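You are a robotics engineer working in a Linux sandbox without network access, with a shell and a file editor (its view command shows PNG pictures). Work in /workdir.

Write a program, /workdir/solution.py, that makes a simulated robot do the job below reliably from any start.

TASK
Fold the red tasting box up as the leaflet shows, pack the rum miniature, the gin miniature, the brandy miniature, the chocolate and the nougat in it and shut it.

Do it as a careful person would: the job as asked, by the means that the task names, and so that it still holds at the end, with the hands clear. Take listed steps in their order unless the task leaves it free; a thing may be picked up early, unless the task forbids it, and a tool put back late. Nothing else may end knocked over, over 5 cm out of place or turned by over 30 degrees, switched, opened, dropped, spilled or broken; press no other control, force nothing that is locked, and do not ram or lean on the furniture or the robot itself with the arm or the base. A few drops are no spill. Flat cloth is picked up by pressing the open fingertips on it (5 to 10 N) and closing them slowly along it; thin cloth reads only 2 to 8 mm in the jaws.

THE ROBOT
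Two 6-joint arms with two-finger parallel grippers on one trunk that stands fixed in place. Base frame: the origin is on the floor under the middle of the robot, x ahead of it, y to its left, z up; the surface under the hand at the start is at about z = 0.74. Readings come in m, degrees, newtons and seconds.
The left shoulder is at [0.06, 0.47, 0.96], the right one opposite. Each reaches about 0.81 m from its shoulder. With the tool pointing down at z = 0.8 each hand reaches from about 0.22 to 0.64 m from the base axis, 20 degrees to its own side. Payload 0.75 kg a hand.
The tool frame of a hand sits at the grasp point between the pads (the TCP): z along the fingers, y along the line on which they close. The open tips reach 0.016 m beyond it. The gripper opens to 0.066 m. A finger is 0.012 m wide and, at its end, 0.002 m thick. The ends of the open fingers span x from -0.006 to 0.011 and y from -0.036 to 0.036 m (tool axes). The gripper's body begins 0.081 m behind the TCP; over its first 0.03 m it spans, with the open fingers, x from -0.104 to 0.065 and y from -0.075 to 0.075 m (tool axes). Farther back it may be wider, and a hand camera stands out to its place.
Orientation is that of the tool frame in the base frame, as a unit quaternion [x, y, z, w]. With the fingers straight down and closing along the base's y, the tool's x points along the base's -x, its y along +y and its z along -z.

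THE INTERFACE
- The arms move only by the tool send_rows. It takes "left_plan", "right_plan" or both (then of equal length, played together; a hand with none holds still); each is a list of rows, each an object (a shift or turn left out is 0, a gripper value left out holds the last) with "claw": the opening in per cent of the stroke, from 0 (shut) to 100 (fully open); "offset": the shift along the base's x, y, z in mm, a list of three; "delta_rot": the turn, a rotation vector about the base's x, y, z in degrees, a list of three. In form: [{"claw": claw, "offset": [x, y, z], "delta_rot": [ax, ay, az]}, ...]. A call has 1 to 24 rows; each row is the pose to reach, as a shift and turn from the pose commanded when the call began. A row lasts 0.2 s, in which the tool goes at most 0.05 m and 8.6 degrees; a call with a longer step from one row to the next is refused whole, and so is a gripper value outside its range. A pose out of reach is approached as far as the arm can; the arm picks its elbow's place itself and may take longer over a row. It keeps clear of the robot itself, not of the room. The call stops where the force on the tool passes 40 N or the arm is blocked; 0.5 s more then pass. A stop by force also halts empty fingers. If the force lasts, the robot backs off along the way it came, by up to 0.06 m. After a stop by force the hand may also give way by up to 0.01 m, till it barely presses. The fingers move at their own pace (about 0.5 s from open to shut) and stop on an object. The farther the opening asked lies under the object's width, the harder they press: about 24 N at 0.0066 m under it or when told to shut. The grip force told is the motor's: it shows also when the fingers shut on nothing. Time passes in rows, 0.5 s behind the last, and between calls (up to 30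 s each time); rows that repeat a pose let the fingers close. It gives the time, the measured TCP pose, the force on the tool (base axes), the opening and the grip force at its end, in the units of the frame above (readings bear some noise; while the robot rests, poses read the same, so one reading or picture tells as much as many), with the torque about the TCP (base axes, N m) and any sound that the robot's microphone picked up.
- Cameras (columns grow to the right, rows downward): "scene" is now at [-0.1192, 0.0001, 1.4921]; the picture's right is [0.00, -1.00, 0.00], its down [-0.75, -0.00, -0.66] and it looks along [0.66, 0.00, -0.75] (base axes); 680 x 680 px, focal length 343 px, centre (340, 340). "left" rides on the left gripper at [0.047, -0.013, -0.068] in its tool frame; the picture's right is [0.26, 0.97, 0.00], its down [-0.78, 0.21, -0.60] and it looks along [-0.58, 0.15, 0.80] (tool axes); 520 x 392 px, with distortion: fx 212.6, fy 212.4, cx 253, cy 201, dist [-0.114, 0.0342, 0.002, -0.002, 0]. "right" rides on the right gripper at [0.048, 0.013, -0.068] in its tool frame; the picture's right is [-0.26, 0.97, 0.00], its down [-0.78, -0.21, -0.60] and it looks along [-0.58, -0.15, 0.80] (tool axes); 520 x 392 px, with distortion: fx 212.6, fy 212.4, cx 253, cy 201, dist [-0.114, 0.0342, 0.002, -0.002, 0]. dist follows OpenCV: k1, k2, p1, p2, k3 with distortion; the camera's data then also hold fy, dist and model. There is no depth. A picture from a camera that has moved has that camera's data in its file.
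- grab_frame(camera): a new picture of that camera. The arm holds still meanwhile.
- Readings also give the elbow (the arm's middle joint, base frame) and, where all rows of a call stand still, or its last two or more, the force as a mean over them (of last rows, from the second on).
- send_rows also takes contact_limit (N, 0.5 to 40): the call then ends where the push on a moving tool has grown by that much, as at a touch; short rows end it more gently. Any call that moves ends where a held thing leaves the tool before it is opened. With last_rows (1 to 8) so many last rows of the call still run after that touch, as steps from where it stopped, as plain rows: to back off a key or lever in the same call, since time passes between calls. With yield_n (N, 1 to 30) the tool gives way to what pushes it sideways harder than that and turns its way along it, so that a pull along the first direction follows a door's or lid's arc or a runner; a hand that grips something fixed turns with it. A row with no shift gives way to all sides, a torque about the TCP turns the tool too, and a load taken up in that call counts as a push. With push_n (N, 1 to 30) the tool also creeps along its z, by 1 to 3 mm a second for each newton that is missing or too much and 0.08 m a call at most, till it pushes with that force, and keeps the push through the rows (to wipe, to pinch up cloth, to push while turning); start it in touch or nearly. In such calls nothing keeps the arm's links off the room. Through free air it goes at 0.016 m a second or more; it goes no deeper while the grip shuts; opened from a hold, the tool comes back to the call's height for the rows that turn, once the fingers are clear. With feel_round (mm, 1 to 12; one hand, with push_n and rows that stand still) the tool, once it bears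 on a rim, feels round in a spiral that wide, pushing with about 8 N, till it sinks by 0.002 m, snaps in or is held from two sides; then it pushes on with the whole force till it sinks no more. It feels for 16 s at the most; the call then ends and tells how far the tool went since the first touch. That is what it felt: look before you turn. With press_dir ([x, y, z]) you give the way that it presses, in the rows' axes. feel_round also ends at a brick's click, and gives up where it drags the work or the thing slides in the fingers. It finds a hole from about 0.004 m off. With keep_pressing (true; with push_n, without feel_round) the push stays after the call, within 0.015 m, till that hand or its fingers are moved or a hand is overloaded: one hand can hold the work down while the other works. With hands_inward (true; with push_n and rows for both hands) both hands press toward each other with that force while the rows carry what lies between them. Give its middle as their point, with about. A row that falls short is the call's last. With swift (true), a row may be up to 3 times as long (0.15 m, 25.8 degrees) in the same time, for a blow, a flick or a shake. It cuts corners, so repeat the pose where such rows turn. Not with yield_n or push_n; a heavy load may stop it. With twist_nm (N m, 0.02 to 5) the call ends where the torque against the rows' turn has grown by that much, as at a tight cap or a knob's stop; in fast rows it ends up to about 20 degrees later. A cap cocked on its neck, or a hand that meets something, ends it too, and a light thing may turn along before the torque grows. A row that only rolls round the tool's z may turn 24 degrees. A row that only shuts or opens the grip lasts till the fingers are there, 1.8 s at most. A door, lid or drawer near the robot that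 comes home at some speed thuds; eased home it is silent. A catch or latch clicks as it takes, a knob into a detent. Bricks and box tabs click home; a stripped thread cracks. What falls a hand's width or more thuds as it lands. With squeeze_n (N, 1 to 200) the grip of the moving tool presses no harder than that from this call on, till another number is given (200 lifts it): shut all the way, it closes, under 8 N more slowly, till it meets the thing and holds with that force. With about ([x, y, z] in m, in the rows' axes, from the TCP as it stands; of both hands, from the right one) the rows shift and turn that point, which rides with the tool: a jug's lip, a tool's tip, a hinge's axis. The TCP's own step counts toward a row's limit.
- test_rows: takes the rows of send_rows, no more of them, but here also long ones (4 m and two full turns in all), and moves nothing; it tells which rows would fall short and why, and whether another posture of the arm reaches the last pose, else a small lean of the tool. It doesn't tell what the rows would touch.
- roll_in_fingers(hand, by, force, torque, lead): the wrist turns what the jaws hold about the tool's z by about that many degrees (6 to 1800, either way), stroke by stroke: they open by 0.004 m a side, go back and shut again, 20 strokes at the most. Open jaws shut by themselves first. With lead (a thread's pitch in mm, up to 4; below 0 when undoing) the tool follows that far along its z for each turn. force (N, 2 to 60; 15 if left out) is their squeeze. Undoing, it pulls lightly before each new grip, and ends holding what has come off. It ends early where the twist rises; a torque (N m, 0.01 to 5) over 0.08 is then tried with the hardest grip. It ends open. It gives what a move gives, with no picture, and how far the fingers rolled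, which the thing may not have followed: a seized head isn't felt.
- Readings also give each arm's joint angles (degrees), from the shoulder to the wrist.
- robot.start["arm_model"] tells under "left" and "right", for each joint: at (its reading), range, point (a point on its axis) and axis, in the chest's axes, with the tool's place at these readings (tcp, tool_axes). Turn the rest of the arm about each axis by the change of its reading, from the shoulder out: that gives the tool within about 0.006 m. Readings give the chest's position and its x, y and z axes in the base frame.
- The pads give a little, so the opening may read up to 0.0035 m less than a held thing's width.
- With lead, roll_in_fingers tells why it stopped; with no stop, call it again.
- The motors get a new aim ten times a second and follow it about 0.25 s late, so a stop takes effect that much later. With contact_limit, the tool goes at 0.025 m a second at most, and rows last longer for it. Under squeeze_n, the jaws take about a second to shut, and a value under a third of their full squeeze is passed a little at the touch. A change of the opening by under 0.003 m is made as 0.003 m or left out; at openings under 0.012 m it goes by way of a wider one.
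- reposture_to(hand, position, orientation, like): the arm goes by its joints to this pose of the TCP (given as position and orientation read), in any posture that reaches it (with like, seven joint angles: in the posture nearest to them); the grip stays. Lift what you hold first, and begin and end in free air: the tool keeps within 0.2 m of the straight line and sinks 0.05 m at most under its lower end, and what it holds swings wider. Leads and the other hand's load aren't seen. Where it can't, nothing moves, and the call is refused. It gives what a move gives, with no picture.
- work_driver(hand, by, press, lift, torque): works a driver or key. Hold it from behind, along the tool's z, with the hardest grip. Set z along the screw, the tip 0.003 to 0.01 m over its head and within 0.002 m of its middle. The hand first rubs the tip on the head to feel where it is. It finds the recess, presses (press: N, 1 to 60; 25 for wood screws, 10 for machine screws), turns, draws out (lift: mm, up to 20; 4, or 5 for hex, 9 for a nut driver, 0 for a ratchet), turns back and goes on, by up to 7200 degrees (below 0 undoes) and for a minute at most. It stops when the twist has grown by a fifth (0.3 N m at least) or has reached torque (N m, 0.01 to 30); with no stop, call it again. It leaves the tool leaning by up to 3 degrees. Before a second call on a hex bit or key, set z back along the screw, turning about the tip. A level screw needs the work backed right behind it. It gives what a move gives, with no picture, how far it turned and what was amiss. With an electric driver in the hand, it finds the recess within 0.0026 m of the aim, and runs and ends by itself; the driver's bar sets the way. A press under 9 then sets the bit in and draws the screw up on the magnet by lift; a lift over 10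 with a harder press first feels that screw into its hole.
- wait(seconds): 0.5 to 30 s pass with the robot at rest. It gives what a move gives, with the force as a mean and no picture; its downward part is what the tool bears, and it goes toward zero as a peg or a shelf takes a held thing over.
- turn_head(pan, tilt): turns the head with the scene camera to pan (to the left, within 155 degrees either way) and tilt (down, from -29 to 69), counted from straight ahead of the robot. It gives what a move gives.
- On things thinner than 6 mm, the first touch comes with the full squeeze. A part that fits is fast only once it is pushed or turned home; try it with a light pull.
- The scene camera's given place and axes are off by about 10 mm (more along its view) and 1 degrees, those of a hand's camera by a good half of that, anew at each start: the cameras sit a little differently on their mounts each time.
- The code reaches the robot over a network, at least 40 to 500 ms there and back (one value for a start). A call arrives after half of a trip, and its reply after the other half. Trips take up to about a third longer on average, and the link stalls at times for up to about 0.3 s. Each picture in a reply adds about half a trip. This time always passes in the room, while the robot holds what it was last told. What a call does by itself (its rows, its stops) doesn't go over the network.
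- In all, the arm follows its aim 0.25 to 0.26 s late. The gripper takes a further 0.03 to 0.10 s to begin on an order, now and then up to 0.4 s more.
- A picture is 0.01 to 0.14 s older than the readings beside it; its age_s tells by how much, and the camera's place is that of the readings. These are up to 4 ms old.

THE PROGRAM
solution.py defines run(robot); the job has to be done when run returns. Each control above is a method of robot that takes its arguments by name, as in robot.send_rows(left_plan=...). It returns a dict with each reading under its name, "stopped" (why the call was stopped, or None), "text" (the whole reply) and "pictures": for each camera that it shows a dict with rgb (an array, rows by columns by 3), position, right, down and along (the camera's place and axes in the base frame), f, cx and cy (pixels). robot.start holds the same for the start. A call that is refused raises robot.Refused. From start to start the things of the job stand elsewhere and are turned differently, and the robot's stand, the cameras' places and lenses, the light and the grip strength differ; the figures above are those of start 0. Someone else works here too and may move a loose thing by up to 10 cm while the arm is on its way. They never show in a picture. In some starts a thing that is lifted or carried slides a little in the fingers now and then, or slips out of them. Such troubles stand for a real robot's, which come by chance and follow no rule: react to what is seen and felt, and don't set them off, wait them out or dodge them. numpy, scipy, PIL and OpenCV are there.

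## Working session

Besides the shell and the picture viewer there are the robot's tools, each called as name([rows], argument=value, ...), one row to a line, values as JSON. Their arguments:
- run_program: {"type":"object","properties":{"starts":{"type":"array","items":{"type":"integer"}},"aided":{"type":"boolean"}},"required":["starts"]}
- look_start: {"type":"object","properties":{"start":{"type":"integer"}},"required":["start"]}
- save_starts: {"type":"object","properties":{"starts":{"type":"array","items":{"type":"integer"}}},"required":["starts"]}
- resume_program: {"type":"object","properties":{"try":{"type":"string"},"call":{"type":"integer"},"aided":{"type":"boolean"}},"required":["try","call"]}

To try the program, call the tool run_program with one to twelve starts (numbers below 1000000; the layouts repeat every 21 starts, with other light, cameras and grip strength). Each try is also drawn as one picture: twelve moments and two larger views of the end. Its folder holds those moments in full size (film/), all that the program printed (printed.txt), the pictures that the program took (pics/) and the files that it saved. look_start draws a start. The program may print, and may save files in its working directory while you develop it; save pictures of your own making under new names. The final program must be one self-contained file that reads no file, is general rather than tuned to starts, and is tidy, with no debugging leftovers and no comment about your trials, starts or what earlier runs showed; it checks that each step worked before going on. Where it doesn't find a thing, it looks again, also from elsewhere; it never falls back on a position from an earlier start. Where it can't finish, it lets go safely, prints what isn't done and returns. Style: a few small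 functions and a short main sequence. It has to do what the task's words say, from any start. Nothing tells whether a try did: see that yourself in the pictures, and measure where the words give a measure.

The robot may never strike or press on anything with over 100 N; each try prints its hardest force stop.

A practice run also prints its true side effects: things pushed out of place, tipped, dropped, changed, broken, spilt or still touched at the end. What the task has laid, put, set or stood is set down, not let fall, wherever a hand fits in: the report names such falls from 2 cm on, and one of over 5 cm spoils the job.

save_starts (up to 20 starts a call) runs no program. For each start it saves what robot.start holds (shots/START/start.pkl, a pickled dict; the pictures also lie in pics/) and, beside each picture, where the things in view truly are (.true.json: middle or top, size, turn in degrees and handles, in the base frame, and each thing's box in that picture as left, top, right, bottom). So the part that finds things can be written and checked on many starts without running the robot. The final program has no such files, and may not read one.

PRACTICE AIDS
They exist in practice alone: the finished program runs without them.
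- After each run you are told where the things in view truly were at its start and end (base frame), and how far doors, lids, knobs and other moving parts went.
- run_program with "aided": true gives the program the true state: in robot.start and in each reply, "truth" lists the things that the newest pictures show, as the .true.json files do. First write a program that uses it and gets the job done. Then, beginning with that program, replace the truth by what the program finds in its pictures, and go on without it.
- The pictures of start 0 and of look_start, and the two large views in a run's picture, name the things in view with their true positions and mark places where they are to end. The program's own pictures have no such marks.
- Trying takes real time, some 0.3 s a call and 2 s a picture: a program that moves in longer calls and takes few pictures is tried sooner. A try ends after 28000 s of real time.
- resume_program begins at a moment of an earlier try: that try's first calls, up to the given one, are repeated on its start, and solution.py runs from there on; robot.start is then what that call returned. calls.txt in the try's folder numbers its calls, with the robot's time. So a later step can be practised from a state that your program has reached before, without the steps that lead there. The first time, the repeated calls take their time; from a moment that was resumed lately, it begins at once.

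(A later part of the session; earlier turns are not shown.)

```bash
cd /workdir && cat src/a_base.py && cat src/c_rig.py
```

```text
"""Folds the red tasting box, packs it and shuts it.

Lengths are in mm, angles in degrees and forces in N; heights count from the table top. The work is laid out for a lid
that lies to the robot's left. Where it lies to the right, readings, pictures and moves pass through a mirror."""
import re
from collections import namedtuple

import cv2
import numpy as np
from scipy.ndimage import map_coordinates
from scipy.spatial.transform import Rotation

X, Y, UP = np.eye(3)
TABLE_HEIGHT = 740.0


class Failed(Exception):
    """A step can't be finished."""


class Halted(Failed):
    """The robot cut a move short."""


# ------------------------------------------------------------------------------------------------ geometry
def sind(angle):
    return np.sin(np.radians(angle))


def cosd(angle):
    return np.cos(np.radians(angle))


def unit(vector):
    return np.asarray(vector, float) / np.linalg.norm(vector)


def turn(vector):
    """The rotation matrix of a rotation vector."""
    return cv2.Rodrigues(np.radians(vector))[0]


def rotvec(matrix):
    return np.degrees(Rotation.from_matrix(matrix).as_rotvec())


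def wrapped(angle):
    return (angle + 180) % 360 - 180


def frame(z, x=None, y=None):
    """Axes with the given z, and x or y as near to the given direction as can be."""
    z = unit(z)
    y = unit(np.cross(z, x) if y is None else y - z * (y @ z))
    return np.column_stack([np.cross(y, z), y, z])


def leaning(toward, angle):
    """Straight down, tipped by angle toward a level direction."""
    return unit(toward) * sind(angle) - UP * cosd(angle)


def lying(x, y, yaw, z=0.0):
    """The pose (origin, axes) of a thing that lies level."""
    return np.array([x, y, z], float), turn(UP * yaw)


def nudged(pose, error):
    return pose[0] + error[:3], Rotation.from_rotvec(np.radians(error[3:])).as_matrix() @ pose[1]


# ------------------------------------------------------------------------------------------------ the arms' build
LIMITS = np.array([[-175, 175], [-104, 70], [25, 178], [-175, 175], [-105, 126], [-175, 175]], float)
LINKS = np.array([[0, 0, 0], [59.5, 0, 300], [0, 0, 200], [0, 0, 100], [0, 0, 100], [0, 0, 100]])
WRIST_UP = np.array([0, 0, 0, 0, 9999, 0])
OPEN = 66.0
TIP = np.array([4.2, 0, 16])


def shoulder(side):
    return np.array([60, 470 * side, 960 - TABLE_HEIGHT])


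def joints(side, place, axes, near=WRIST_UP):
    """Joint angles for a tool pose, in the wrist posture nearest to near; None if the arm is too short."""
    wrist = place - 200 * axes[:, 2] - shoulder(side)
    upper, fore, skew = np.hypot(59.5, 300), 300, np.arctan2(59.5, 300)
    c = (wrist @ wrist - upper ** 2 - fore ** 2) / (2 * upper * fore)
    if abs(c) > 1:
        return None
    bend = np.arccos(c)
    lift = np.arctan2(np.hypot(*wrist[:2]), wrist[2]) - np.arctan2(fore * np.sin(bend), upper + fore * c) - skew
    pan, lift, elbow = np.degrees([np.arctan2(wrist[1], wrist[0]), lift, bend + skew])
    rest = (turn(UP * pan) @ turn(Y * (lift + elbow))).T @ axes
    postures = np.degrees([[-side * np.arctan2(s * rest[1, 2], s * rest[0, 2]), s * np.arccos(np.clip(rest[2, 2], -1, 1)),
                            -side * np.arctan2(s * rest[2, 1], -s * rest[2, 0])] for s in (1, -1)])
    return np.r_[-side * pan, lift, elbow, min(postures, key=lambda v: np.square(v - near[3:]).sum())]


def chain(side, q):
    """A point on each joint's axis, those axes, and the tool's pose, for joint angles q."""
    place, axes, points, hinges = shoulder(side), np.eye(3), [], []
    for angle, hinge, link in zip(q, (-side * UP, Y, Y, -side * UP, Y, -side * UP), LINKS):
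        points.append(place)
        hinges.append(axes @ hinge)
        axes = axes @ turn(hinge * angle)
        place = place + axes @ link
    return np.array(points), np.array(hinges), (place, axes)


def wind_up(side, q, load):
    """Degrees by which the soft joints' aims must lead for the tool to exert load = [force, torque about the TCP]."""
    points, hinges, (place, _) = chain(side, q)
    return ((np.cross(place - points, load[:3]) + load[3:]) * hinges).sum(1) * [0.45, 0.25, 0.22, 0.8, 0.36, 1.5] / 1000


def droop(side, q):
    """Degrees by which each joint sinks under the arm's own weight."""
    points, hinges, (place, axes) = chain(side, q)
    masses = ((1, 0.3 * points[1] + 0.7 * points[2], 0.8), (2, points[3], 0.85), (4, place - 110 * axes[:, 2], 0.85))
    torque = sum((np.cross(at - points, -9.8 * kg * UP) * hinges).sum(1) * (np.arange(6) <= k) for k, at, kg in masses)
    return torque * [0, 0.125, 0.19, 0.6, 0.2, 0] / 1000


# ------------------------------------------------------------------------------------------------ the things' shapes
BOARD = 3.0
Panel = namedtuple("Panel", "parent crease away outline")


def both_halves(half):
    return half + [(-x, y) for x, y in half[::-1]]


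def blank_panels():
    """The flat blank: the origin is the bottom's middle and y runs toward the lid. Outlines go anticlockwise."""
    panels = {
        "bottom": (None, (0, 0), (0, 1), both_halves([(101.5, -76.5), (101.5, 76.5)])),
        "front": ("bottom", (0, -76.5), (0, -1), both_halves([(102.6, -124), (102.6, -76.5)])),
        "rim": ("front", (0, -124), (0, -1), both_halves([(98.5, -131), (99, -124)])),
        "inner": ("rim", (0, -131), (0, -1), both_halves(
            [(38.3, -177.1), (40.3, -180), (71.4, -180), (73.4, -177.1), (95.8, -177.1), (98.5, -131)])),
        "back": ("bottom", (0, 76.5), (0, 1), both_halves([(101, 76.5), (101, 124)])),
        "lid": ("back", (0, 124), (0, 1), both_halves([(97.3, 124), (97.3, 268.3)])),
        "flap": ("lid", (0, 268.3), (0, 1), both_halves([(92.2, 268.3), (80.3, 307.7)])),
    }
    for s, tag in ((-1, "near "), (1, "far ")):
        for name, parent, crease, away, outline in (
            ("side", "bottom", (101.5, 0), (1, 0), [(101.5, -73.5), (149.3, -73.5), (149.3, 73.5), (101.5, 73.5)]),
            ("front ear", tag + "side", (126, -73.5), (0, -1),
             [(104.8, -132.9), (137.4, -132.9), (147.4, -112.6), (147.4, -73.5), (104.8, -73.5)]),
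            ("back ear", tag + "side", (126, 73.5), (0, 1),
             [(104.8, 73.5), (147.4, 73.5), (147.4, 109.1), (137.4, 129.1), (104.8, 129.1)]),
            ("wing", "lid", (97.3, 200), (1, 0), [(97.3, 131.2), (107.6, 134.4), (118.4, 143.8), (127.7, 157.3),
                                                  (136.8, 175.3), (136.8, 245.9), (97.3, 261.4)]),
        ):
            panels[tag + name] = (parent, (s * crease[0], crease[1]), (s * away[0], away[1]),
                                  [(s * x, y) for x, y in outline[::s]])
    return {name: Panel(parent, np.array([*crease, 0.0]), np.array([*away, 0.0]), np.pad(outline, ((0, 0), (0, 1))))
            for name, (parent, crease, away, outline) in panels.items()}


PANELS = blank_panels()
BOX_STATE = ["x", "y", "yaw"] + list(PANELS)[1:]


def panel_poses(box):
    """For a state of the box, each panel's pose, which carries points of the flat blank into the room."""
    poses = {"bottom": lying(*box[:3], BOARD / 2)}
    for name, angle in zip(BOX_STATE[3:], box[3:]):
        parent, crease, away, _ = PANELS[name]
        origin, axes = poses[parent]
        fold = turn([angle * away[1], -angle * away[0], 0])
        poses[name] = origin + axes @ (crease - fold @ crease), axes @ fold
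    return poses


def within(outline, points):
    """Which points lie within a flat outline's convex hull."""
    hull = cv2.convexHull(np.float32(outline[:, :2]))[:, 0]
    sides, to = np.roll(hull, -1, 0) - hull, points[:, None, :2] - hull
    return (sides[:, 0] * to[..., 1] >= sides[:, 1] * to[..., 0]).all(1)


def rim_samples(outline):
    """Points along an outline, the direction it runs in at each, and whether it is a cut edge there."""
    points, runs = [], []
    for a, b in zip(outline, np.roll(outline, -1, 0)):
        n = int(np.linalg.norm(b - a) / 4)
        points += [a + (b - a) * (i + 0.5) / n for i in range(n)]
        runs += [unit(b - a)] * n
    beyond = points + np.cross(runs, UP)
    return np.array(points), np.array(runs), ~np.any([within(p.outline, beyond) for p in PANELS.values()], axis=0)


RIMS = {name: rim_samples(panel.outline) for name, panel in PANELS.items()}


def prism(half, low, high):
    """The corners of an upright prism that is symmetric about the x axis."""
    return np.array([(x, s * y, z) for x, y in half for s in (1, -1) for z in (low, high)], float)


Item = namedtuple("Item", "colours solids width middle symmetry squeeze")
BOTTLE = [prism([(-46.5, 20.5), (15, 20.5), (28, 8)], 1, 19), prism([(-37.5, 16), (6.5, 16)], 20, 20),
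          prism([(29, 7), (46.5, 7)], 5, 15)]
CARTON = [prism([(-42.5, 18), (42.5, 18)], 0, 19)]
ITEMS = {**{f"{drink} miniature": Item((colour, "white", "gold"), BOTTLE, 42, -10, (0,), 200)
            for drink, colour in (("rum", "amber"), ("gin", "blue"), ("brandy", "green"))},
         **{sweet: Item((colour,), CARTON, 36, 0, (0, 180), 6) for sweet, colour in (("chocolate", "black"), ("nougat", "cream"))}}


# ------------------------------------------------------------------------------------------------ moving
# An aim: a true tool pose (in the box's frame unless on_box is false), an opening, and the load the tool is to exert.
Aim = namedtuple("Aim", "place axes opening load on_box", defaults=(None, np.zeros(6), True))
JOINT_FRICTION = np.array([0.2, 0.75, 0.4, 0.08, 0.08, 0.28])
GRIPPER_BODY = np.array([(x, y, -81) for x in (-104, -20, 65) for y in (-75, 0, 75)] + [(65, -30, -55), (65, 30, -55)])
BASE_PLATE_EDGE, BASE_PLATE_TOP = 190, 93


def tip_aim(point, axes, opening=0.0, finger=0, force=(0, 0, 0), twist=(0, 0, 0)):
    """The aim that puts a fingertip (finger 1 or -1; 0 is midway between them) at a point, pushing with a force."""
    lever = axes @ (TIP + Y * finger * opening / 2)
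    return Aim(point - lever, axes, opening, np.r_[force, np.cross(lever, force) + twist])


def placed(aim, pose):
    """An aim given in a thing's frame, in the room."""
    origin, axes = pose
    return Aim(origin + axes @ aim.place, axes @ aim.axes, aim.opening, (aim.load.reshape(2, 3) @ axes.T).ravel(), False)


def shifted(aim, by):
    return aim._replace(place=aim.place + by, load=np.zeros(6))


def opened(aim, opening, rows=3):
    """Rows that stay at an aim while the fingers move."""
    return [aim._replace(opening=opening)] * rows


def in_short_steps(start, rows):
    steps, (place, axes) = [], start
    for to, to_axes, opening in rows:
        spin = rotvec(to_axes @ axes.T)
        n = int(max(np.linalg.norm(to - place) / 47, np.linalg.norm(spin) / 8.2)) + 1
        steps += [(place + t * (to - place), turn(t * spin) @ axes, opening) for t in np.arange(1, n + 1) / n]
        place, axes = to, to_axes
    return steps


class Arm:
    """One arm: its readings, and moves of its true tool pose that allow for its errors, droop and friction."""

    def __init__(self, rig, name, part):
        self.rig, self.name, self.part = rig, name, part
        self.side = rig.flip * (1 if name == "left" else -1)
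        self.read(rig.robot.start)
        self.sent = chain(self.side, self.q - droop(self.side, self.q))[2][0], frame(-UP, x=-X)
        self.aim, self.lead, self.seen_at, self.reset = Aim(*self.told, self.width, on_box=False), np.zeros(6), self.q, False
        pic = picture(rig.robot.start["pictures"][name], rig.flip)
        self.nominal = (pic.pose[0] - self.told[0]) @ self.told[1], self.told[1].T @ pic.pose[1]
        self.mount, self.table = find_mount(pic, self.nominal, self.width), table_colour(pic)

    def read(self, reply):
        mirror = np.array([1, self.rig.flip, 1])
        self.told = (1000 * mirror * reply[self.name + "_position"] - TABLE_HEIGHT * UP,
                     Rotation.from_quat(reply[self.name + "_orientation"]).as_matrix() * np.outer(mirror, mirror))
        self.q = self.exact_angles(self.told, np.delete(reply[self.name + "_joint angles"], 2), 0.3)
        self.width, self.grip = 1000 * reply[self.name + "_grip_width"], reply[self.name + "_grasp_force"]

    def exact_angles(self, pose, rough, within_degrees):
        q = joints(self.side, *pose, rough)
        return rough if q is None or np.abs(q - rough).max() > within_degrees else q

    def true_pose(self, q, x):
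        place, axes = chain(self.side, q + x[self.part][:6])[2]
        return place + x[self.part][6:], axes

    def here(self):
        return Aim(*self.true_pose(self.q, self.rig.x), self.aim.opening, on_box=False)

    def motor_angles(self, aim, near):
        error = self.rig.x[self.part]
        q = joints(self.side, aim.place - error[6:], aim.axes, near + error[:6])
        if q is None:
            raise Failed(f"the {self.name} arm is too short")
        return q - error[:6]

    def room(self, *path):
        """Roughly how many mm a path keeps from the joints' ends and the robot's base plate."""
        aims = [self.rig.in_room(aim) for aim in path]
        try:
            angles = np.unwrap([self.motor_angles(aim, WRIST_UP) for aim in aims], period=360, axis=0)
        except Failed:
            return -200
        margins = []
        for aim, q in zip(aims, angles):
            q = q + wind_up(self.side, q, aim.load) - droop(self.side, q)
            body = aim.place + GRIPPER_BODY @ aim.axes.T
            plate = np.maximum(body[:, 0] - BASE_PLATE_EDGE, body[:, 2] - BASE_PLATE_TOP).min() - 12
            margins.append(min(plate, 3 * np.minimum(q - LIMITS[:, 0], LIMITS[:, 1] - q).min()) - 0.02 * abs(q[5]))
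        return min(margins)

    def rows(self, path, step, swing):
        """Poses to command so that the true tool follows a path."""
        rows, q = [], self.motor_angles(self.aim, self.q)
        for aim in map(self.rig.in_room, path):
            last, aim = self.aim, aim._replace(opening=self.aim.opening) if aim.opening is None else aim
            spin = rotvec(aim.axes @ last.axes.T)
            n = int(max(np.linalg.norm(aim.place - last.place) / step, np.linalg.norm(spin) / swing,
                        np.linalg.norm((aim.load - last.load)[:3]) / 5)) + 1
            for t in np.arange(1, n + 1) / n:
                place, opening, load = ((1 - t) * last[k] + t * aim[k] for k in (0, 2, 3))
                before, q = q, self.motor_angles(Aim(place, turn(t * spin) @ last.axes), q)
                self.lead = np.clip(self.lead + 10 * (q - before), -JOINT_FRICTION, JOINT_FRICTION)
                self.ordered = q + wind_up(self.side, q, load) - droop(self.side, q) + self.lead
                rows.append((*chain(self.side, self.ordered)[2], opening))
            self.aim = aim
        return rows

    def message(self, rows):
        flip = self.rig.flip
        return [{"offset": ((place - self.sent[0]) * [1, flip, 1]).tolist(),
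                 "delta_rot": (rotvec(axes @ self.sent[1].T) * [flip, 1, flip]).tolist(),
                 "claw": float(np.clip(100 * opening / OPEN, 0, 100))} for place, axes, opening in rows]

    def work(self, *path, **options):
        """Follows a path on which the hand may touch something."""
        self.rig.move({self: path}, **options)

    def go(self, *path, **options):
        """Follows a path through free air, and learns from where the arm comes to rest."""
        before = self.q
        if self.rig.move({self: path}, **options):
            gain = 1 if self.reset else np.where(np.abs(self.q - before) > 0.15, 0.5, 0.2)
            self.sent, self.reset = chain(self.side, self.ordered - gain * self.miss())[2], False

    def miss(self):
        return self.motor_angles(self.aim, self.q) - self.q

    def settle(self, aim, within_mm=1.5):
        for _ in range(5):
            self.go(aim, step=6, swing=2)
            gap = np.linalg.norm(self.here().place - self.aim.place)
            if gap < within_mm:
                return
            self.lead = np.clip(self.lead + 3 * self.miss(), -JOINT_FRICTION, JOINT_FRICTION)
        if gap > 8:
            self.aim = self.here()
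            raise Halted(f"the {self.name} hand doesn't get to its place")

    def reachable(self, aim):
        """An aim drawn toward the shoulder as far as the arm needs."""
        inward = 5 * unit((shoulder(self.side) - aim.place) * (X + Y))
        while np.linalg.norm(aim.place - 200 * aim.axes[:, 2] - shoulder(self.side)) > 585:
            aim = shifted(aim, inward)
        return aim

    def travel(self, aim, height=110, **options):
        """Goes to an aim, crossing with the TCP at a height or over it and the wrist turning within its range."""
        aim = self.rig.in_room(aim)
        if np.linalg.norm((aim.place - self.aim.place)[:2]) < 30 and np.linalg.norm(rotvec(aim.axes @ self.aim.axes.T)) < 50:
            return self.go(aim, **options)
        start, end = (self.reachable(shifted(a, UP * max(0, height - a.place[2]))) for a in (self.aim, aim))
        first, last = self.motor_angles(start, self.q), self.motor_angles(end, WRIST_UP)
        way = [self.reachable(end._replace(place=(1 - t) * start.place + t * end.place,
                                           axes=self.true_pose((1 - t) * first + t * last, self.rig.x)[1]))
               for t in (0.25, 0.5, 0.75, 1)]
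        self.go(start, *way, aim, **options)

    def let_go(self, opening=OPEN, rise=60):
        """Eases off, opens the fingers and rises."""
        here = shifted(self.here(), 2 * UP)
        dip = max(0, opening - self.width) / 2 * abs(here.axes[2, 1])
        self.work(here, *opened(shifted(here, dip * UP), opening), step=4)
        self.work(self.reachable(shifted(self.aim, rise * UP)), step=15, squeeze_n=200)

    def step_aside(self, height=110):
        home = np.array([330, 420 * self.side, 260])
        if np.linalg.norm(self.aim.place - home) > 1:
            self.travel(Aim(home, frame(-UP, x=-X), OPEN, on_box=False), height)

    def eye(self, pic):
        """The true pose of this hand's camera for a picture, as a function of the estimate."""
        axes = pic.pose[1] @ self.nominal[1].T
        q = self.exact_angles((pic.pose[0] - axes @ self.nominal[0], axes), self.q, 2)

        def pose(x):
            place, axes = self.true_pose(q, x)
            return place + axes @ self.mount[0], axes @ self.mount[1]
        return pose


class Rig:
    """The robot, with a running estimate x of the box's state and of the arms' and the scene camera's errors."""

    def __init__(self, robot):
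        n = len(BOX_STATE)
        self.robot, self.clicks, self.spots, self.unsure = robot, 0, {}, {}
        self.flip, box, self.table = find_blank(robot)
        self.x = np.r_[box, np.zeros(24)]
        arm_doubt = [1, 1, 1.5, 2.5, 2.5, 3, 4, 4, 3]
        self.cov = np.diag(np.square(np.r_[30, 30, 4, [0.1] * (n - 3), arm_doubt, arm_doubt, [10] * 3, [0.8] * 3]))
        self.arms = Arm(self, "left", slice(n, n + 9)), Arm(self, "right", slice(n + 9, n + 18))
        self.left, self.right = self.arms[::self.flip]

    @property
    def box(self):
        return self.x[:len(BOX_STATE)]

    def angle(self, hinge):
        return self.x[BOX_STATE.index(hinge)]

    def in_room(self, aim):
        return placed(aim, lying(*self.box[:3])) if aim.on_box else aim

    def call(self, control, **arguments):
        reply = getattr(self.robot, control)(**arguments)
        self.clicks += "".join(re.findall("heard:.*", reply["text"])).count("click")
        for arm in self.arms if "left_position" in reply else ():
            arm.read(reply)
        return reply

    def wait(self, seconds):
        self.call("wait", seconds=seconds)

    def move(self, paths, step=30, swing=6, **options):
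        """Plays each arm's path; false if a pose was out of reach. Goes on where card only slid through the fingers."""
        plans, reached, slips = {arm: arm.rows(path, step, swing) for arm, path in paths.items()}, True, 0
        while any(plans.values()):
            plans = {arm: in_short_steps(arm.sent, rows) for arm, rows in plans.items()}
            n = max(map(len, plans.values()))
            plans = {arm: rows + rows[-1:] * (n - len(rows)) for arm, rows in plans.items()}
            reply = self.call("send_rows", **{arm.name + "_plan": arm.message(rows[:24]) for arm, rows in plans.items()}, **options)
            if reply["stopped"]:
                done, slips = int(re.search(r"\d+|$", reply["stopped"])[0] or 1) - 1, slips + 1
                plans = {arm: plans[arm][done:] if arm in plans else [(*arm.sent, arm.aim.opening)] for arm in self.arms}
                for arm in self.arms:
                    arm.sent, arm.reset = arm.told, True
                if "held thing" not in reply["stopped"] or slips > 6:
                    for arm in self.arms:
                        arm.aim = arm.here()._replace(opening=plans[arm][0][2])
                    raise Halted(reply["stopped"])
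                continue
            for arm, rows in plans.items():
                arm.sent = rows[:24][-1][:2]
                if f"{arm.name} hand out of reach" in reply["text"] or "push_n" in options:
                    arm.sent, arm.reset, reached = arm.told, True, False
            plans = {arm: rows[24:] for arm, rows in plans.items()}
        return reached

    def look(self, arm=None):
        """A picture from a hand's camera or the scene camera, and that camera's pose as a function of the estimate."""
        camera = arm.name if arm else "scene"
        pic = picture(self.call("grab_frame", camera=camera)["pictures"][camera], self.flip)
        eye = arm.eye(pic) if arm else lambda x: nudged(pic.pose, x[-6:])
        return pic._replace(pose=eye(self.x)), eye

    def forget(self, name, value, doubt):
        i = BOX_STATE.index(name)
        self.cov[i], self.cov[:, i] = 0, 0
        self.x[i], self.cov[i, i] = value, doubt ** 2

    def expect(self, angles, doubt):
        """Notes the angles that some hinges should now have; a large doubt has the next look search for them."""
        for name, angle in angles.items():
            self.forget(name, angle, min(doubt, 6))
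            if doubt > 6:
                self.unsure[name] = doubt

    def fit(self, pic, eye, reaches, arm=None):
        """Updates the estimate from the box's edges in a picture."""
        if arm:
            moved, arm.seen_at = min(1, np.abs(arm.q - arm.seen_at).max() / 15 + 0.1), arm.q
            self.cov[arm.part, arm.part] += moved * np.diag(np.square([0.03] * 3 + [0.12] * 3 + [0.5] * 3))
        field, n = redness(pic.rgb, 7 if arm else 3), len(BOX_STATE)

        def measure(x, at, normal, reach):
            return np.where(visible_edges(pic, x[:n], eye(x), at, normal), find_edges(field, at, normal, reach, 18), np.nan)

        self.x, self.cov = fit_edges(pic, lambda x: box_edges(x[:n], eye(x)), measure, self.x, self.cov, reaches)

    def follow(self, arm=None, slack=120):
        """Finds the box anew with the scene camera and, if an arm is given, with its camera too."""
        views = [self.look(), *([self.look(arm)] if arm else [])]
        box, share = match_box(views[0][0], self.box, slack, np.arange(-slack // 4, slack // 4 + 1, 1.5))
        if share < 0.15:
            raise Failed("the box is out of sight")
        for name, value, doubt in zip(BOX_STATE, box, (8, 8, 3)):
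            self.forget(name, value, doubt)
        self.fit(*views[0], (5, 3, 2))
        while self.unsure:
            name, doubt = self.unsure.popitem()
            self.forget(name, match_hinge([pic for pic, _ in views], self.box, name, doubt), 6)
        if arm:
            self.fit(*views[1], (12, 7, 4, 2.5, 2), arm)


def find_blank(robot):
    """Whether to mirror (-1) or not (1), the flat blank's state, and the table's colour in the scene camera."""
    data, middle = robot.start["pictures"]["scene"], np.r_[400, np.zeros(len(BOX_STATE) - 1)]
    for pan in (0, 25, -25, 0):
        box, share = match_box(picture(data, 1), middle, 300, range(0, 360, 4))
        if share > 0.5:
            flip = 1 if cosd(box[2]) > 0 else -1
            box[1:3] = flip * box[1], wrapped(box[2] if flip > 0 else 180 - box[2])
            return flip, box, table_colour(picture(data, flip))
        robot.turn_head(pan=pan, tilt=55)
        data = robot.grab_frame(camera="scene")["pictures"]["scene"]
    raise Failed("the flat box isn't to be seen")


def calibrate(rig):
    """Learns the arms' and cameras' errors by looking at the flat blank from several sides."""
    for arm in rig.arms:
        arm.step_aside()
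    rig.follow()
    for arm in rig.arms:
        out = arm.side * Y
        views = ((400, 200, 220, frame(-UP, x=out)), (330, 110, 150, frame(-UP, x=-X)),
                 (380, 120, 120, frame(leaning(-out, 35), x=-X)), (450, 140, 120, frame(-UP, x=X + out)),
                 (370, 80, 130, frame(leaning(-X, 25), x=out)), (370, 60, 110, frame(-UP, x=-out - X / 2)))
        for k, (x, y, z, axes) in enumerate(views):
            arm.travel(Aim(x * X + y * out + z * UP, axes, OPEN, on_box=False))
            if k == 0:
                rig.follow()
            rig.fit(*rig.look(arm), (30, 22, 14, 8, 4, 2.5, 2)[min(k, 2):], arm)
        arm.step_aside()
```

```bash
cd /workdir && cat src/e_pack.py && cat src/dev.py && cat mk t4
```

```text
# ------------------------------------------------------------------------------------------------ packing
# A spot is (x, y, yaw, z) of an item's underside. A route gives the spots that it may end at, whether they are in the
# box's frame, the way in as (y, z) offsets from the spot, the grip's place along the item, and how far the jaws may roll.
Route = namedtuple("Route", "goals on_box way grip rolls", defaults=(0, (0,)))


def bottle_route(x):
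    """Cap to the back: the foot touches the front wall and backs off, which leaves the flap its gap."""
    return Route([(x, -17, 90, BOARD)], True, ((7, 57), (7, 5), (-7, 3), (0, 3)))


def sweet_route(side):
    """Behind the caps and down along the back ear, with the fingers beside that ear's end."""
    return Route([(48 * side, 55, 90 - 90 * side, BOARD)], True, ((-10, 57), (-10, 24), (1, 22), (0, 4)), -24)


INTO_BOX = {"rum miniature": bottle_route(54), "gin miniature": bottle_route(-54), "brandy miniature": bottle_route(0),
            "chocolate": sweet_route(1), "nougat": sweet_route(-1)}
TO_OTHER_HAND = Route([(0, -14, 90, BOARD + 20)], True, ((0, 37),))


def axis_points(spot):
    return spot[:2] + np.outer([-30, 0, 30], [cosd(spot[2]), sind(spot[2])])


def survey(rig, names):
    """Looks for items with the scene camera, and for those it doesn't show with the hands' cameras."""
    clear_view(rig, height=230)
    missing = list(names)
    for arm, x in ((None, 0), (None, 0), (rig.left, 330), (rig.right, 330), (rig.left, 450), (rig.right, 450)):
        if arm:
            arm.travel(Aim(np.array([x, 280 * arm.side, 280]), frame(leaning(-X, 30), x=-X), OPEN, on_box=False), 230)
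        pic, _ = rig.look(arm)
        for name in missing[:]:
            spot, score = search_item(pic, arm.table if arm else rig.table, ITEMS[name])
            if score > 0.33:
                rig.spots[name] = spot
                missing.remove(name)
        clear_view(rig, height=230)
        if not missing:
            return
    raise Failed(f"the {missing[0]} isn't to be seen")


def sight(rig, arm, name, spot, slack):
    """Where a hand's camera shows an item that should be near a spot under its fingers."""
    pic, _ = rig.look(arm)
    jaws = arm.here()[:2], arm.width
    for slack, yaws, cell in ((slack, np.arange(-slack, slack + 1, 4), 2), (5, np.arange(-4, 5), 1)):
        spot, score = match_item(pic, arm.table, ITEMS[name], spot, slack, yaws, cell, jaws)
    if score < 0.35:
        raise Failed(f"the {name} isn't where it was")
    return spot


def holding(grasp, spot, offset=(0, 0), on_box=False):
    """The aim of a hand that has an item at a spot, or off it by (y, z)."""
    return placed(grasp, lying(*np.add(spot, [0, offset[0], 0, offset[1]])))._replace(on_box=on_box)


def held_spot(arm, grasp):
    """Where a held item is, by the hand's pose."""
    here = arm.here()
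    axes = here.axes @ grasp.axes.T
    x, y, z = here.place - axes @ grasp.place
    return np.array([x, y, np.degrees(np.arctan2(axes[1, 0], axes[0, 0])), z])


def plan_carry(arm, item, spot, route):
    """The grasp (in the item's frame), the item's spot and the goal that leave the arm room enough with the least lean."""
    def option(source, goal, flip, pitch, roll):
        grasp = tip_aim(np.array([item.middle + route.grip, 0, 6 + 22 * abs(sind(roll))]),
                        turn(roll * X) @ frame(leaning(X, pitch), x=flip * X), item.width + 22)
        room = min(arm.room(holding(grasp, source), holding(grasp, source, (0, 55))),
                   arm.room(*[holding(grasp, goal, offset, route.on_box) for offset in route.way]))
        return min(room, 15) + 0.01 * room - 0.3 * abs(pitch) - 0.5 * abs(roll), grasp, source, goal

    return max((option(spot + [0, 0, yaw, 0], goal, flip, pitch, roll) for yaw in item.symmetry for goal in route.goals
                for flip in (1, -1) for pitch in (0, -12, 12, -24, 24) for roll in route.rolls), key=lambda o: o[0])[1:]


def take(rig, arm, name, route, height):
    """Grips an item after a look from just above it; gives the grasp and the goal that go together."""
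    item = ITEMS[name]
    for _ in range(3):
        grasp, planned, goal = plan_carry(arm, item, rig.spots[name], route)
        arm.travel(holding(grasp, planned, (0, 55)), height)
        rig.spots[name] = sight(rig, arm, name, planned, 32)
        if near(rig.spots[name], planned, 12, 12):
            break
    arm.settle(holding(grasp, rig.spots[name], (0, 24)), 2)
    arm.settle(holding(grasp, rig.spots[name]))
    arm.work(*opened(arm.aim, 0, 6), squeeze_n=item.squeeze)
    check_held(arm, name)
    arm.go(shifted(arm.aim, 20 * UP), step=12)
    check_held(arm, name)
    return grasp._replace(opening=0), goal


def check_held(arm, name):
    if abs(arm.width - ITEMS[name].width + 1) > 6:
        raise Failed(f"the {name} isn't in the fingers")


def put(rig, arm, name, route, grasp, goal):
    """Sees how a held item sits in the fingers, brings it in along its route, lets go and looks where it lies."""
    check_held(arm, name)
    if route.on_box:
        rig.follow(arm, 40)
    spot = held_spot(arm, grasp)
    grasp = shifted(grasp, X * ((spot - sight(rig, arm, name, spot, 20))[:2] @ [cosd(spot[2]), sind(spot[2])]))
    for offset in route.way:
        arm.settle(holding(grasp, goal, offset, route.on_box))
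        check_held(arm, name)
    arm.work(holding(grasp, goal, (0, -1.5), route.on_box), step=4)
    spot = np.r_[held_spot(arm, grasp)[:3], goal[3]]
    arm.work(*opened(arm.aim, ITEMS[name].width + 7))
    arm.work(shifted(arm.aim, 55 * UP), step=10, squeeze_n=200)
    arm.work(*opened(arm.aim, 60, 2))
    rig.spots[name] = sight(rig, arm, name, spot, 24)
    if not near(rig.spots[name], spot, 12, 15):
        raise Failed(f"the {name} didn't stay where it was put")


def carry(rig, arm, name, route):
    """Takes an item along a route, as low as the box allows; false if that went wrong."""
    clearance = 28 if not route.on_box else 64 if arm is rig.right else 192 * sind(rig.angle("back")) + 48
    clear_view(rig, arm, 230)
    try:
        grasp, goal = take(rig, arm, name, route, max(110, clearance + 50))
        arm.travel(holding(grasp, goal, route.way[0], route.on_box), grasp.place[2] + clearance, step=20)
        put(rig, arm, name, route, grasp, goal)
    except Failed:
        set_down(arm)
        survey(rig, [name])
        return False
    return True


def set_down(arm):
    """Lowers what a hand still holds till it bears on something, and lets go."""
    if arm.grip > 3 and arm.width > 20 and arm.aim.opening < 10:
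        try:
            arm.work(shifted(arm.here(), (18 - arm.here().place[2]) * UP), step=5, contact_limit=5)
        except Halted:
            pass
    arm.let_go()


def out_of_the_way(spot):
    return abs(spot[1]) > 412 and 305 < spot[0] < 585


def parking_spots(rig, name):
    """A free place beside the work, on the item's side, either way round."""
    spot = rig.spots[name]
    others = np.vstack([axis_points(s) for other, s in rig.spots.items() if other != name])
    board = np.vstack([RIMS[k][0] @ axes.T + origin for k, (origin, axes) in panel_poses(rig.box).items()])[:, :2]

    def merit(place):
        gaps = [np.linalg.norm(axis_points(place)[:, None] - points, axis=2).min() for points in (others, board)]
        return min(gaps[0] - 72, gaps[1] - 45, 0) - 0.02 * place[0] - 0.1 * abs(place[1])

    place = max((np.array([x, y * np.sign(spot[1]), 90, 0]) for x in range(325, 576, 10) for y in (425, 445)), key=merit)
    return [place, place + [0, 0, 180, 0]]


def clear_table(rig):
    """Puts the items that lie where the box is to be folded to the sides of the table."""
    survey(rig, ITEMS)
    for _ in range(12):
        loose = [name for name, spot in rig.spots.items() if not out_of_the_way(spot)]
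        if not loose:
            clear_view(rig)
            return rig.follow()
        name = max(loose, key=lambda name: abs(rig.spots[name][1]))
        arm = rig.left if rig.spots[name][1] > 0 else rig.right
        carry(rig, arm, name, Route(parking_spots(rig, name), False, ((0, 20),), 0, (0, -14, 14)))
    raise Failed("the items can't be moved out of the way")


def pack_item(rig, name):
    """Only the hand on the lid's side reaches the sweets' places; the other passes them on by way of the middle bottle."""
    sweet = ITEMS[name].solids is CARTON
    for _ in range(5):
        arm = rig.left if rig.spots[name][1] > (-50 if sweet else 50) else rig.right
        if sweet and arm is rig.right:
            carry(rig, arm, name, TO_OTHER_HAND)
        elif carry(rig, arm, name, INTO_BOX[name]):
            return
    raise Failed(f"the {name} won't go into the box")


def pack(rig):
    survey(rig, ITEMS)
    for name in INTO_BOX:
        pack_item(rig, name)
    clear_view(rig, height=230)
    rig.follow()


# ------------------------------------------------------------------------------------------------ shutting
def on_lid(back, lid, lean, r, opening=OPEN, roll=30, off=1.5, push=3, inward=0):
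    """One fingertip on the lid's outside; the other hangs beside the lid's near edge, over the wing there."""
    point, _, outward = lid_point(back, lid, r, off, -52)
    across, ahead = X * cosd(roll) + outward * sind(roll), leaning(-Y, lean)
    return tip_aim(point, frame(ahead - X * (ahead @ across) / across[0], y=across), opening, 1, inward * X - push * outward)


def on_far_wing(lid, x, push=0.0):
    return tip_aim(lid_point(90, lid, 105, -27, x)[0], frame(leaning(Y, 50), x=Y), force=-push * X)


def on_corner(lid, flap, r=20, gap=0.0, down=0.0, inward=0.0, tilt=None, opening=None):
    """One fingertip on the lid and the other on the flap, r from the crease between them."""
    edge, along, outward = lid_point(90, lid, 144.3, 0, 30)
    hang, ahead = along * cosd(flap) - outward * sind(flap), outward * cosd(flap) + along * sind(flap)
    top, low = edge - 22 * along + (1.5 + gap) * outward, edge + r * hang + (1.5 + gap) * ahead
    across = unit(top - low) if tilt is None else Y * cosd(tilt) + UP * sind(tilt)
    return tip_aim(top, frame(np.cross(across, X), x=-X), opening or np.linalg.norm(top - low), 1, inward * Y - down * outward)


def behind_back(gap=0.0, push=0.0):
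    return tip_aim(np.array([30, 83 + gap, 36]), frame(leaning(-Y, 25), x=-Y), 50, force=-push * Y)


def swing_lid_over(rig):
    """The right hand holds the box by the middle bottle while the left pushes the lid up and over."""
    back = rig.angle("back")
    hold_down(rig.right, (0, -25, BOARD + 20), frame(leaning(Y, 40), x=Y), 0, 10)
    lean = min(72, 110 - back)
    behind = on_lid(back, 0, lean, 150, roll=0, off=45, push=0)
    rig.left.travel(shifted(behind, [0, 30, 70]), 230)
    rig.left.go(behind)
    rig.left.settle(on_lid(back, 0, lean, 92, roll=0, off=12, push=0), 2)
    rig.left.work(*[on_lid(*pose, roll=0) for pose in ((back + 6, 0, lean, 94), (max(60, back + 9), 3, 64, 100), (75, 6, 52, 107),
                                                       (88, 10, 38, 113), (90, 22, 22, 116))], on_lid(90, 24, 10, 115), step=12)
    here = rig.right.here()
    rig.right.work(shifted(here, 4 * UP), shifted(here, [0, -40, 50]), shifted(here, [0, -120, 60]))
    rig.left.work(on_lid(90, 32, 10, 112), step=12)
    rig.expect({"back": 90, "lid": 33, "near wing": 88}, 3)
    rig.follow(slack=40)


def tuck_wings(rig):
    """Both wings are pressed inward together while the lid sinks till they are between the walls."""
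    left, right = rig.left, rig.right
    beside = on_far_wing(32, 122)
    right.travel(shifted(beside, -80 * beside.axes[:, 2]))
    right.settle(beside, 2)
    for lid in (32, 40, 48, 56):
        rig.move({left: [on_lid(90, lid, 10, 112, 48, inward=2)] * (4 if lid == 32 else 1), right: [on_far_wing(lid, 99, 2.5)]}, step=6)
    beside = on_far_wing(56, 122)
    rig.move({left: [on_lid(90, 56, 10, 112)] * 3, right: [beside, shifted(beside, -80 * beside.axes[:, 2])]})
    rig.expect({"back": 90, "lid": 56, "near wing": 90, "far wing": 87}, 3)
    rig.follow(slack=40)


def tuck_flap(rig):
    """The right hand takes the lid over, bends the flap in behind the front wall and presses the lid home."""
    left, right = rig.left, rig.right
    ready = on_corner(56, 81, gap=6)
    right.travel(shifted(ready, -60 * ready.axes[:, 2]))
    right.settle(ready, 2)
    right.work(on_corner(58, 78, down=2), step=4)
    left.work(shifted(left.here(), [0, 30, 40]))
    left.travel(shifted(behind_back(30), 80 * UP))
    left.go(behind_back(20))
    rig.follow(slack=40)
    left.settle(behind_back(4), 2)
    left.work(behind_back())
    right.work(on_corner(64, 81, down=2), step=6)
    rig.move({right: [on_corner(66, 112, down=2, inward=4)] * 4, left: [behind_back(push=4)]}, step=4)
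    right.work(*[on_corner(lid, flap, 18, down=3, inward=4) for lid, flap in ((71, 110), (76, 106), (79, 102))], step=4)
    rig.move({right: [on_corner(80, 95, down=4, tilt=15, opening=35), on_corner(80, 95, down=4, tilt=0, opening=45)],
              left: [behind_back()]}, step=4)
    right.work(*[on_corner(lid, 90, down=f, tilt=0, opening=45) for lid, f in ((85, 5), (90, 6), (90, 11))], step=4)
    rig.wait(3)
    left.work(behind_back(30), shifted(behind_back(120), 100 * UP))
    right.let_go(45)


def shut(rig):
    swing_lid_over(rig)
    tuck_wings(rig)
    tuck_flap(rig)
    clear_view(rig, height=150)
    rig.expect({"lid": 90}, 25)
    rig.expect({"flap": 88}, 3)
    rig.follow()
    if rig.angle("lid") < 84:
        raise Failed("the lid won't stay shut")


# ------------------------------------------------------------------------------------------------ the job
STEPS = (("look the blank over", calibrate), ("make room", clear_table), ("fold the sides up", fold_sides),
         ("fold the ears in", fold_ears), ("roll the front wall over", fold_front),
         ("crease the wings and the flap", crease_wings_and_flap), ("raise the back wall", raise_back),
         ("pack the box", pack), ("shut the box", shut))


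def run(robot):
    rig, todo = None, list(STEPS)
    try:
        rig = Rig(robot)
        while todo:
            todo[0][1](rig)
            todo.pop(0)
        print("The box is folded, packed and shut.")
    except (Failed, robot.Refused) as trouble:
        print(f"Stopped: {trouble}. Not done: {', '.join(job for job, _ in todo)}.")
        for arm in rig.arms if rig else ():
            try:
                set_down(arm)
                arm.step_aside(230)
            except (Failed, robot.Refused):
                pass


# ================= DEV ONLY
import pickle, sys, glob, os, time, traceback
np.set_printoptions(precision=1, suppress=True, linewidth=220)
TN = {"left side":"near side","right side":"far side","left front ear":"near front ear","right front ear":"far front ear","left back ear":"near back ear","right back ear":"far back ear","front wall":"front","wall top":"rim","inner wall":"inner","back wall":"back","lid":"lid","lid flap":"flap","left lid wing":"near wing","right lid wing":"far wing"}
SHORT = {n: "".join(w[0] for w in n.split()) if " " in n else n[:2] for n in BOX_STATE[3:]}
class D: T = [0, 0]; n = 0; truth = {}; fresh = set(); log = []; shots = 0; f = None; resume = None; stop_after = None; rig = None; t0 = time.time()
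def note(*a):
    if D.f is None: D.f = open("trace.txt", "w")
    print(*a, file=D.f, flush=True)
def absorb(rig, reply):
    if "truth" not in reply: return
    D.fresh = set()
    for t in reply["truth"]:
        n = t["name"].replace("red tasting ", "").replace("box ", ""); n = TN.get(n, n)
        if rig.flip < 0 and n in SHORT: n = n.replace("near", "N").replace("far", "near").replace("N", "far")
        D.truth[n] = t; D.fresh.add(n)
def true_spot(rig, n):
    t = D.truth.get(n)
    if not t: return np.full(4, np.nan)
    yaw = t["yaw"] + (90 if "mini" in n else 0)
    if rig.flip < 0: yaw = 180 - yaw if n == "box" else -yaw
    return np.array([t["centre"][0]*1000, t["centre"][1]*1000*rig.flip, wrapped(yaw), t["centre"][2]*1000 - 740])
def true_angles():
    return " ".join(f"{SHORT[n]}{t['now']:.0f}" for n in SHORT if n in D.fresh for t in [D.truth[n]] if abs(t["now"]) > 0.5)
def callers():
    f, out = sys._getframe(2), []
    while f:
        n = f.f_code.co_name
        if n not in ("move", "_call", "<genexpr>", "<listcomp>", "run", "_run", "look", "_look", "_follow", "<module>", "<lambda>", "_sight", "go_on") and f.f_globals is globals(): out.append(n)
        f = f.f_back
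    return "<".join(out[:3])
_call0 = Rig.call
def _call(self, control, **k):
    t = time.time(); reply = _call0(self, control, **k); D.T[control == 'grab_frame'] += time.time() - t; D.n += 1; absorb(self, reply)
    if control == "grab_frame": return reply
    o, R = lying(*self.box[:3]); s = ""
    for arm in self.arms:
        if arm.name + "_plan" in k or (control == "wait" and np.any(arm.aim.load)):
            h = arm.here(); F = np.array(reply[arm.name + "_wrist_force"]) * [1, self.flip, 1]
            s += f" {'LR'[arm is self.right]}{np.round((h.place + h.axes @ TIP - o) @ R).astype(int)} e{np.round((h.place - arm.aim.place) @ R).astype(int)} F{np.round(F @ R).astype(int)} w{arm.width:.1f} g{arm.grip:.0f}"
    odd = [l[:130] for l in reply["text"].split("\n") if "out of reach" in l or "heard" in l or "stopped in" in l]
    b = true_spot(self, "box")
    note(D.n, callers(), re.sub(r"\[ +", "[", re.sub(" +", " ", s)), "|", true_angles(), f"| {b[0]:.0f} {b[1]:.0f} {b[2]:.0f}", D.truth.get("box", {}).get("tilt") or "", *(["!!"] + odd if odd else []))
    D.log.append((D.n, callers(), {k_: v for k_, v in reply.items() if k_ != "pictures"}, self.x.copy(), {a.name: (tuple(a.aim), a.sent) for a in self.arms}))
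    return reply
Rig.call = _call
_fit0 = Rig.fit
def _fit(self, pic, eye, reaches, arm=None):
    _fit0(self, pic, eye, reaches, arm)
    e = eye(self.x); pts, tan = box_edges(self.box, e); u = project(pic, pts); al = project(pic, pts + 0.1*tan) - u
    nrm = al[:, ::-1] * [-1, 1] / np.linalg.norm(al, axis=1)[:, None]; vis = visible_edges(pic, self.box, e, u, nrm)
    off = np.where(vis, find_edges(redness(pic.rgb, 7 if arm else 3), u, nrm, 4, 18), np.nan); ok = np.abs(off) < 1
    im = np.ascontiguousarray(np.uint8(pic.rgb[:, :, ::-1]))
    if not arm:
        c = np.clip(np.nanmean(u, 0).astype(int), 135, 540); im = cv2.resize(im[c[1]-98:c[1]+98, c[0]-130:c[0]+130], None, fx=2, fy=2, interpolation=cv2.INTER_CUBIC); u = (u - c + [130.5, 98.5])*2 - 0.5
    for a, o, v in zip(u, ok, vis):
        if v and np.isfinite(a[0]) and abs(a).max() < 2000: cv2.circle(im, tuple((a*16).astype(int).tolist()), 10, (0,255,0) if o else (255,128,0), -1, cv2.LINE_AA, 4)
    cv2.imwrite(f"{D.n:04d}_{'LR'[arm is self.right] if arm else 's'}.jpg", im if not arm else im[::-1, ::-1])
    b = true_spot(self, "box")
    errs = " ".join(f"{SHORT[n]}{self.angle(n):.0f}" + (f"/{D.truth[n]['now']:.0f}" if n in D.fresh else "") for n in SHORT if abs(self.angle(n)) > 1 or n in D.fresh and abs(D.truth[n]["now"]) > 1)
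    note(D.n, "FIT", "LR"[arm is self.right] if arm else "s", f"{ok.sum()}/{np.isfinite(off).sum()}", "box", self.box[:3], "err", self.box[:3] - b[:3], errs, self.x[arm.part] if arm else self.x[-6:])
Rig.fit = _fit
_sight0 = sight
def sight(rig, arm, name, spot, slack):
    try: s = _sight0(rig, arm, name, spot, slack)
    except Failed: note(D.n, "SIGHT none", name, spot, "true", true_spot(rig, name)); raise
    note(D.n, "SIGHT", name, s, "moved", s[:3] - spot[:3], "err", (s - true_spot(rig, name))[:3], f"score {D.score:.2f} tilt", D.truth.get(name, {}).get("tilt"))
    return s
_mi = match_item
def match_item(*a):
    r = _mi(*a); D.score = r[1]; return r
_survey0 = survey
def survey(rig, names):
    _survey0(rig, names)
    note(D.n, "SURVEY", *[f"{n[:4]} {rig.spots[n][:3]} err {(rig.spots[n] - true_spot(rig, n))[:2]}" for n in names])
_Fi = Failed.__init__
def _fi(self, *a):
    _Fi(self, *a)
    if "too short" not in str(a) or "room" not in callers(): note(D.n, "FAILED", callers(), *a)
Failed.__init__ = _fi
def checkpoint(rig, k):
    arms = [{n: tuple(v) if n == "aim" else v for n, v in a.__dict__.items() if n != "rig"} for a in rig.arms]
    pickle.dump(({n: v for n, v in rig.__dict__.items() if n not in ("robot", "arms", "left", "right")}, arms, D.n, D.truth), open(f"ck{k}.pkl", "wb"))
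def restore(robot, path):
    d, arms, D.n, D.truth = pickle.load(open(path, "rb")); rig = Rig.__new__(Rig); rig.__dict__.update(d); rig.robot = robot; rig.arms = []
    for a in arms:
        arm = Arm.__new__(Arm); arm.__dict__.update(a); arm.rig = rig; arm.aim = Aim(*arm.aim); rig.arms.append(arm)
    rig.left, rig.right = rig.arms[::rig.flip]
    return rig
def _run(robot):
    k0, marks = 0, []
    if D.resume:
        here = np.array(robot.start["left_position"] + robot.start["right_position"]); k0 = D.resume[1]
        def gap(p):
            d, arms = pickle.load(open(p, "rb"))[:2]
            return np.abs(np.concatenate([(a["told"][0]*[1, d["flip"], 1] + [0, 0, 740])/1000 for a in arms]) - here).sum()
        rig = restore(robot, min([p for r in D.resume[0] for p in glob.glob(f"/workdir/runs/{r:03d}_*/ck{k0}.pkl")], key=gap))
    else: rig = Rig(robot)
    absorb(rig, robot.start)
    try:
        for k, (job, step) in list(enumerate(STEPS))[k0:]:
            checkpoint(rig, k); note("=====", k, job, "call", D.n, "flip", rig.flip); marks.append(f"{k}@{D.n}")
            if D.stop_after is not None and k > D.stop_after: break
            step(rig)
        else: print("DONE")
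    except (Failed, robot.Refused) as e: print("FAILED", job, D.n, str(e)[:110]); note("ENDED", e)
    except Exception: print(traceback.format_exc()[-600:])
    print(*marks, true_angles(), f"real {time.time() - D.t0:.0f}s (moves {D.T[0]:.0f} pics {D.T[1]:.0f})")
    pickle.dump(D.log, open("log.pkl", "wb"))
run = _run
#!/bin/sh
# ./mk [python lines appended] builds the dev version; ./mk final builds the clean one
cd /workdir
cat src/a_base.py src/b_see.py src/c_rig.py src/d_fold.py src/e_pack.py > solution.py
if [ "$1" != final ]; then cat src/dev.py >> solution.py; for l in "$@"; do echo "$l" >> solution.py; done; fi
python3 -m py_compile solution.py
#!/bin/sh
# compact stage-4 trace
./tr $1 $2 $3 | grep -vE "^[0-9]+ (travel|settle|let_go|hold_down|bring)" | sed -E 's/ nbe[0-9]+//; s/ fbe[0-9]+//; s/<roll_over//; s/roll_over/ro/; s/raise_front/rf/; s/ w0.0 g[0-9]+//; s/ stopped in row ([0-9]+).*/ STOP r\1/; s/ hand out of reach.*/ OOR/' | grep -v FAILED | cut -c1-170
```

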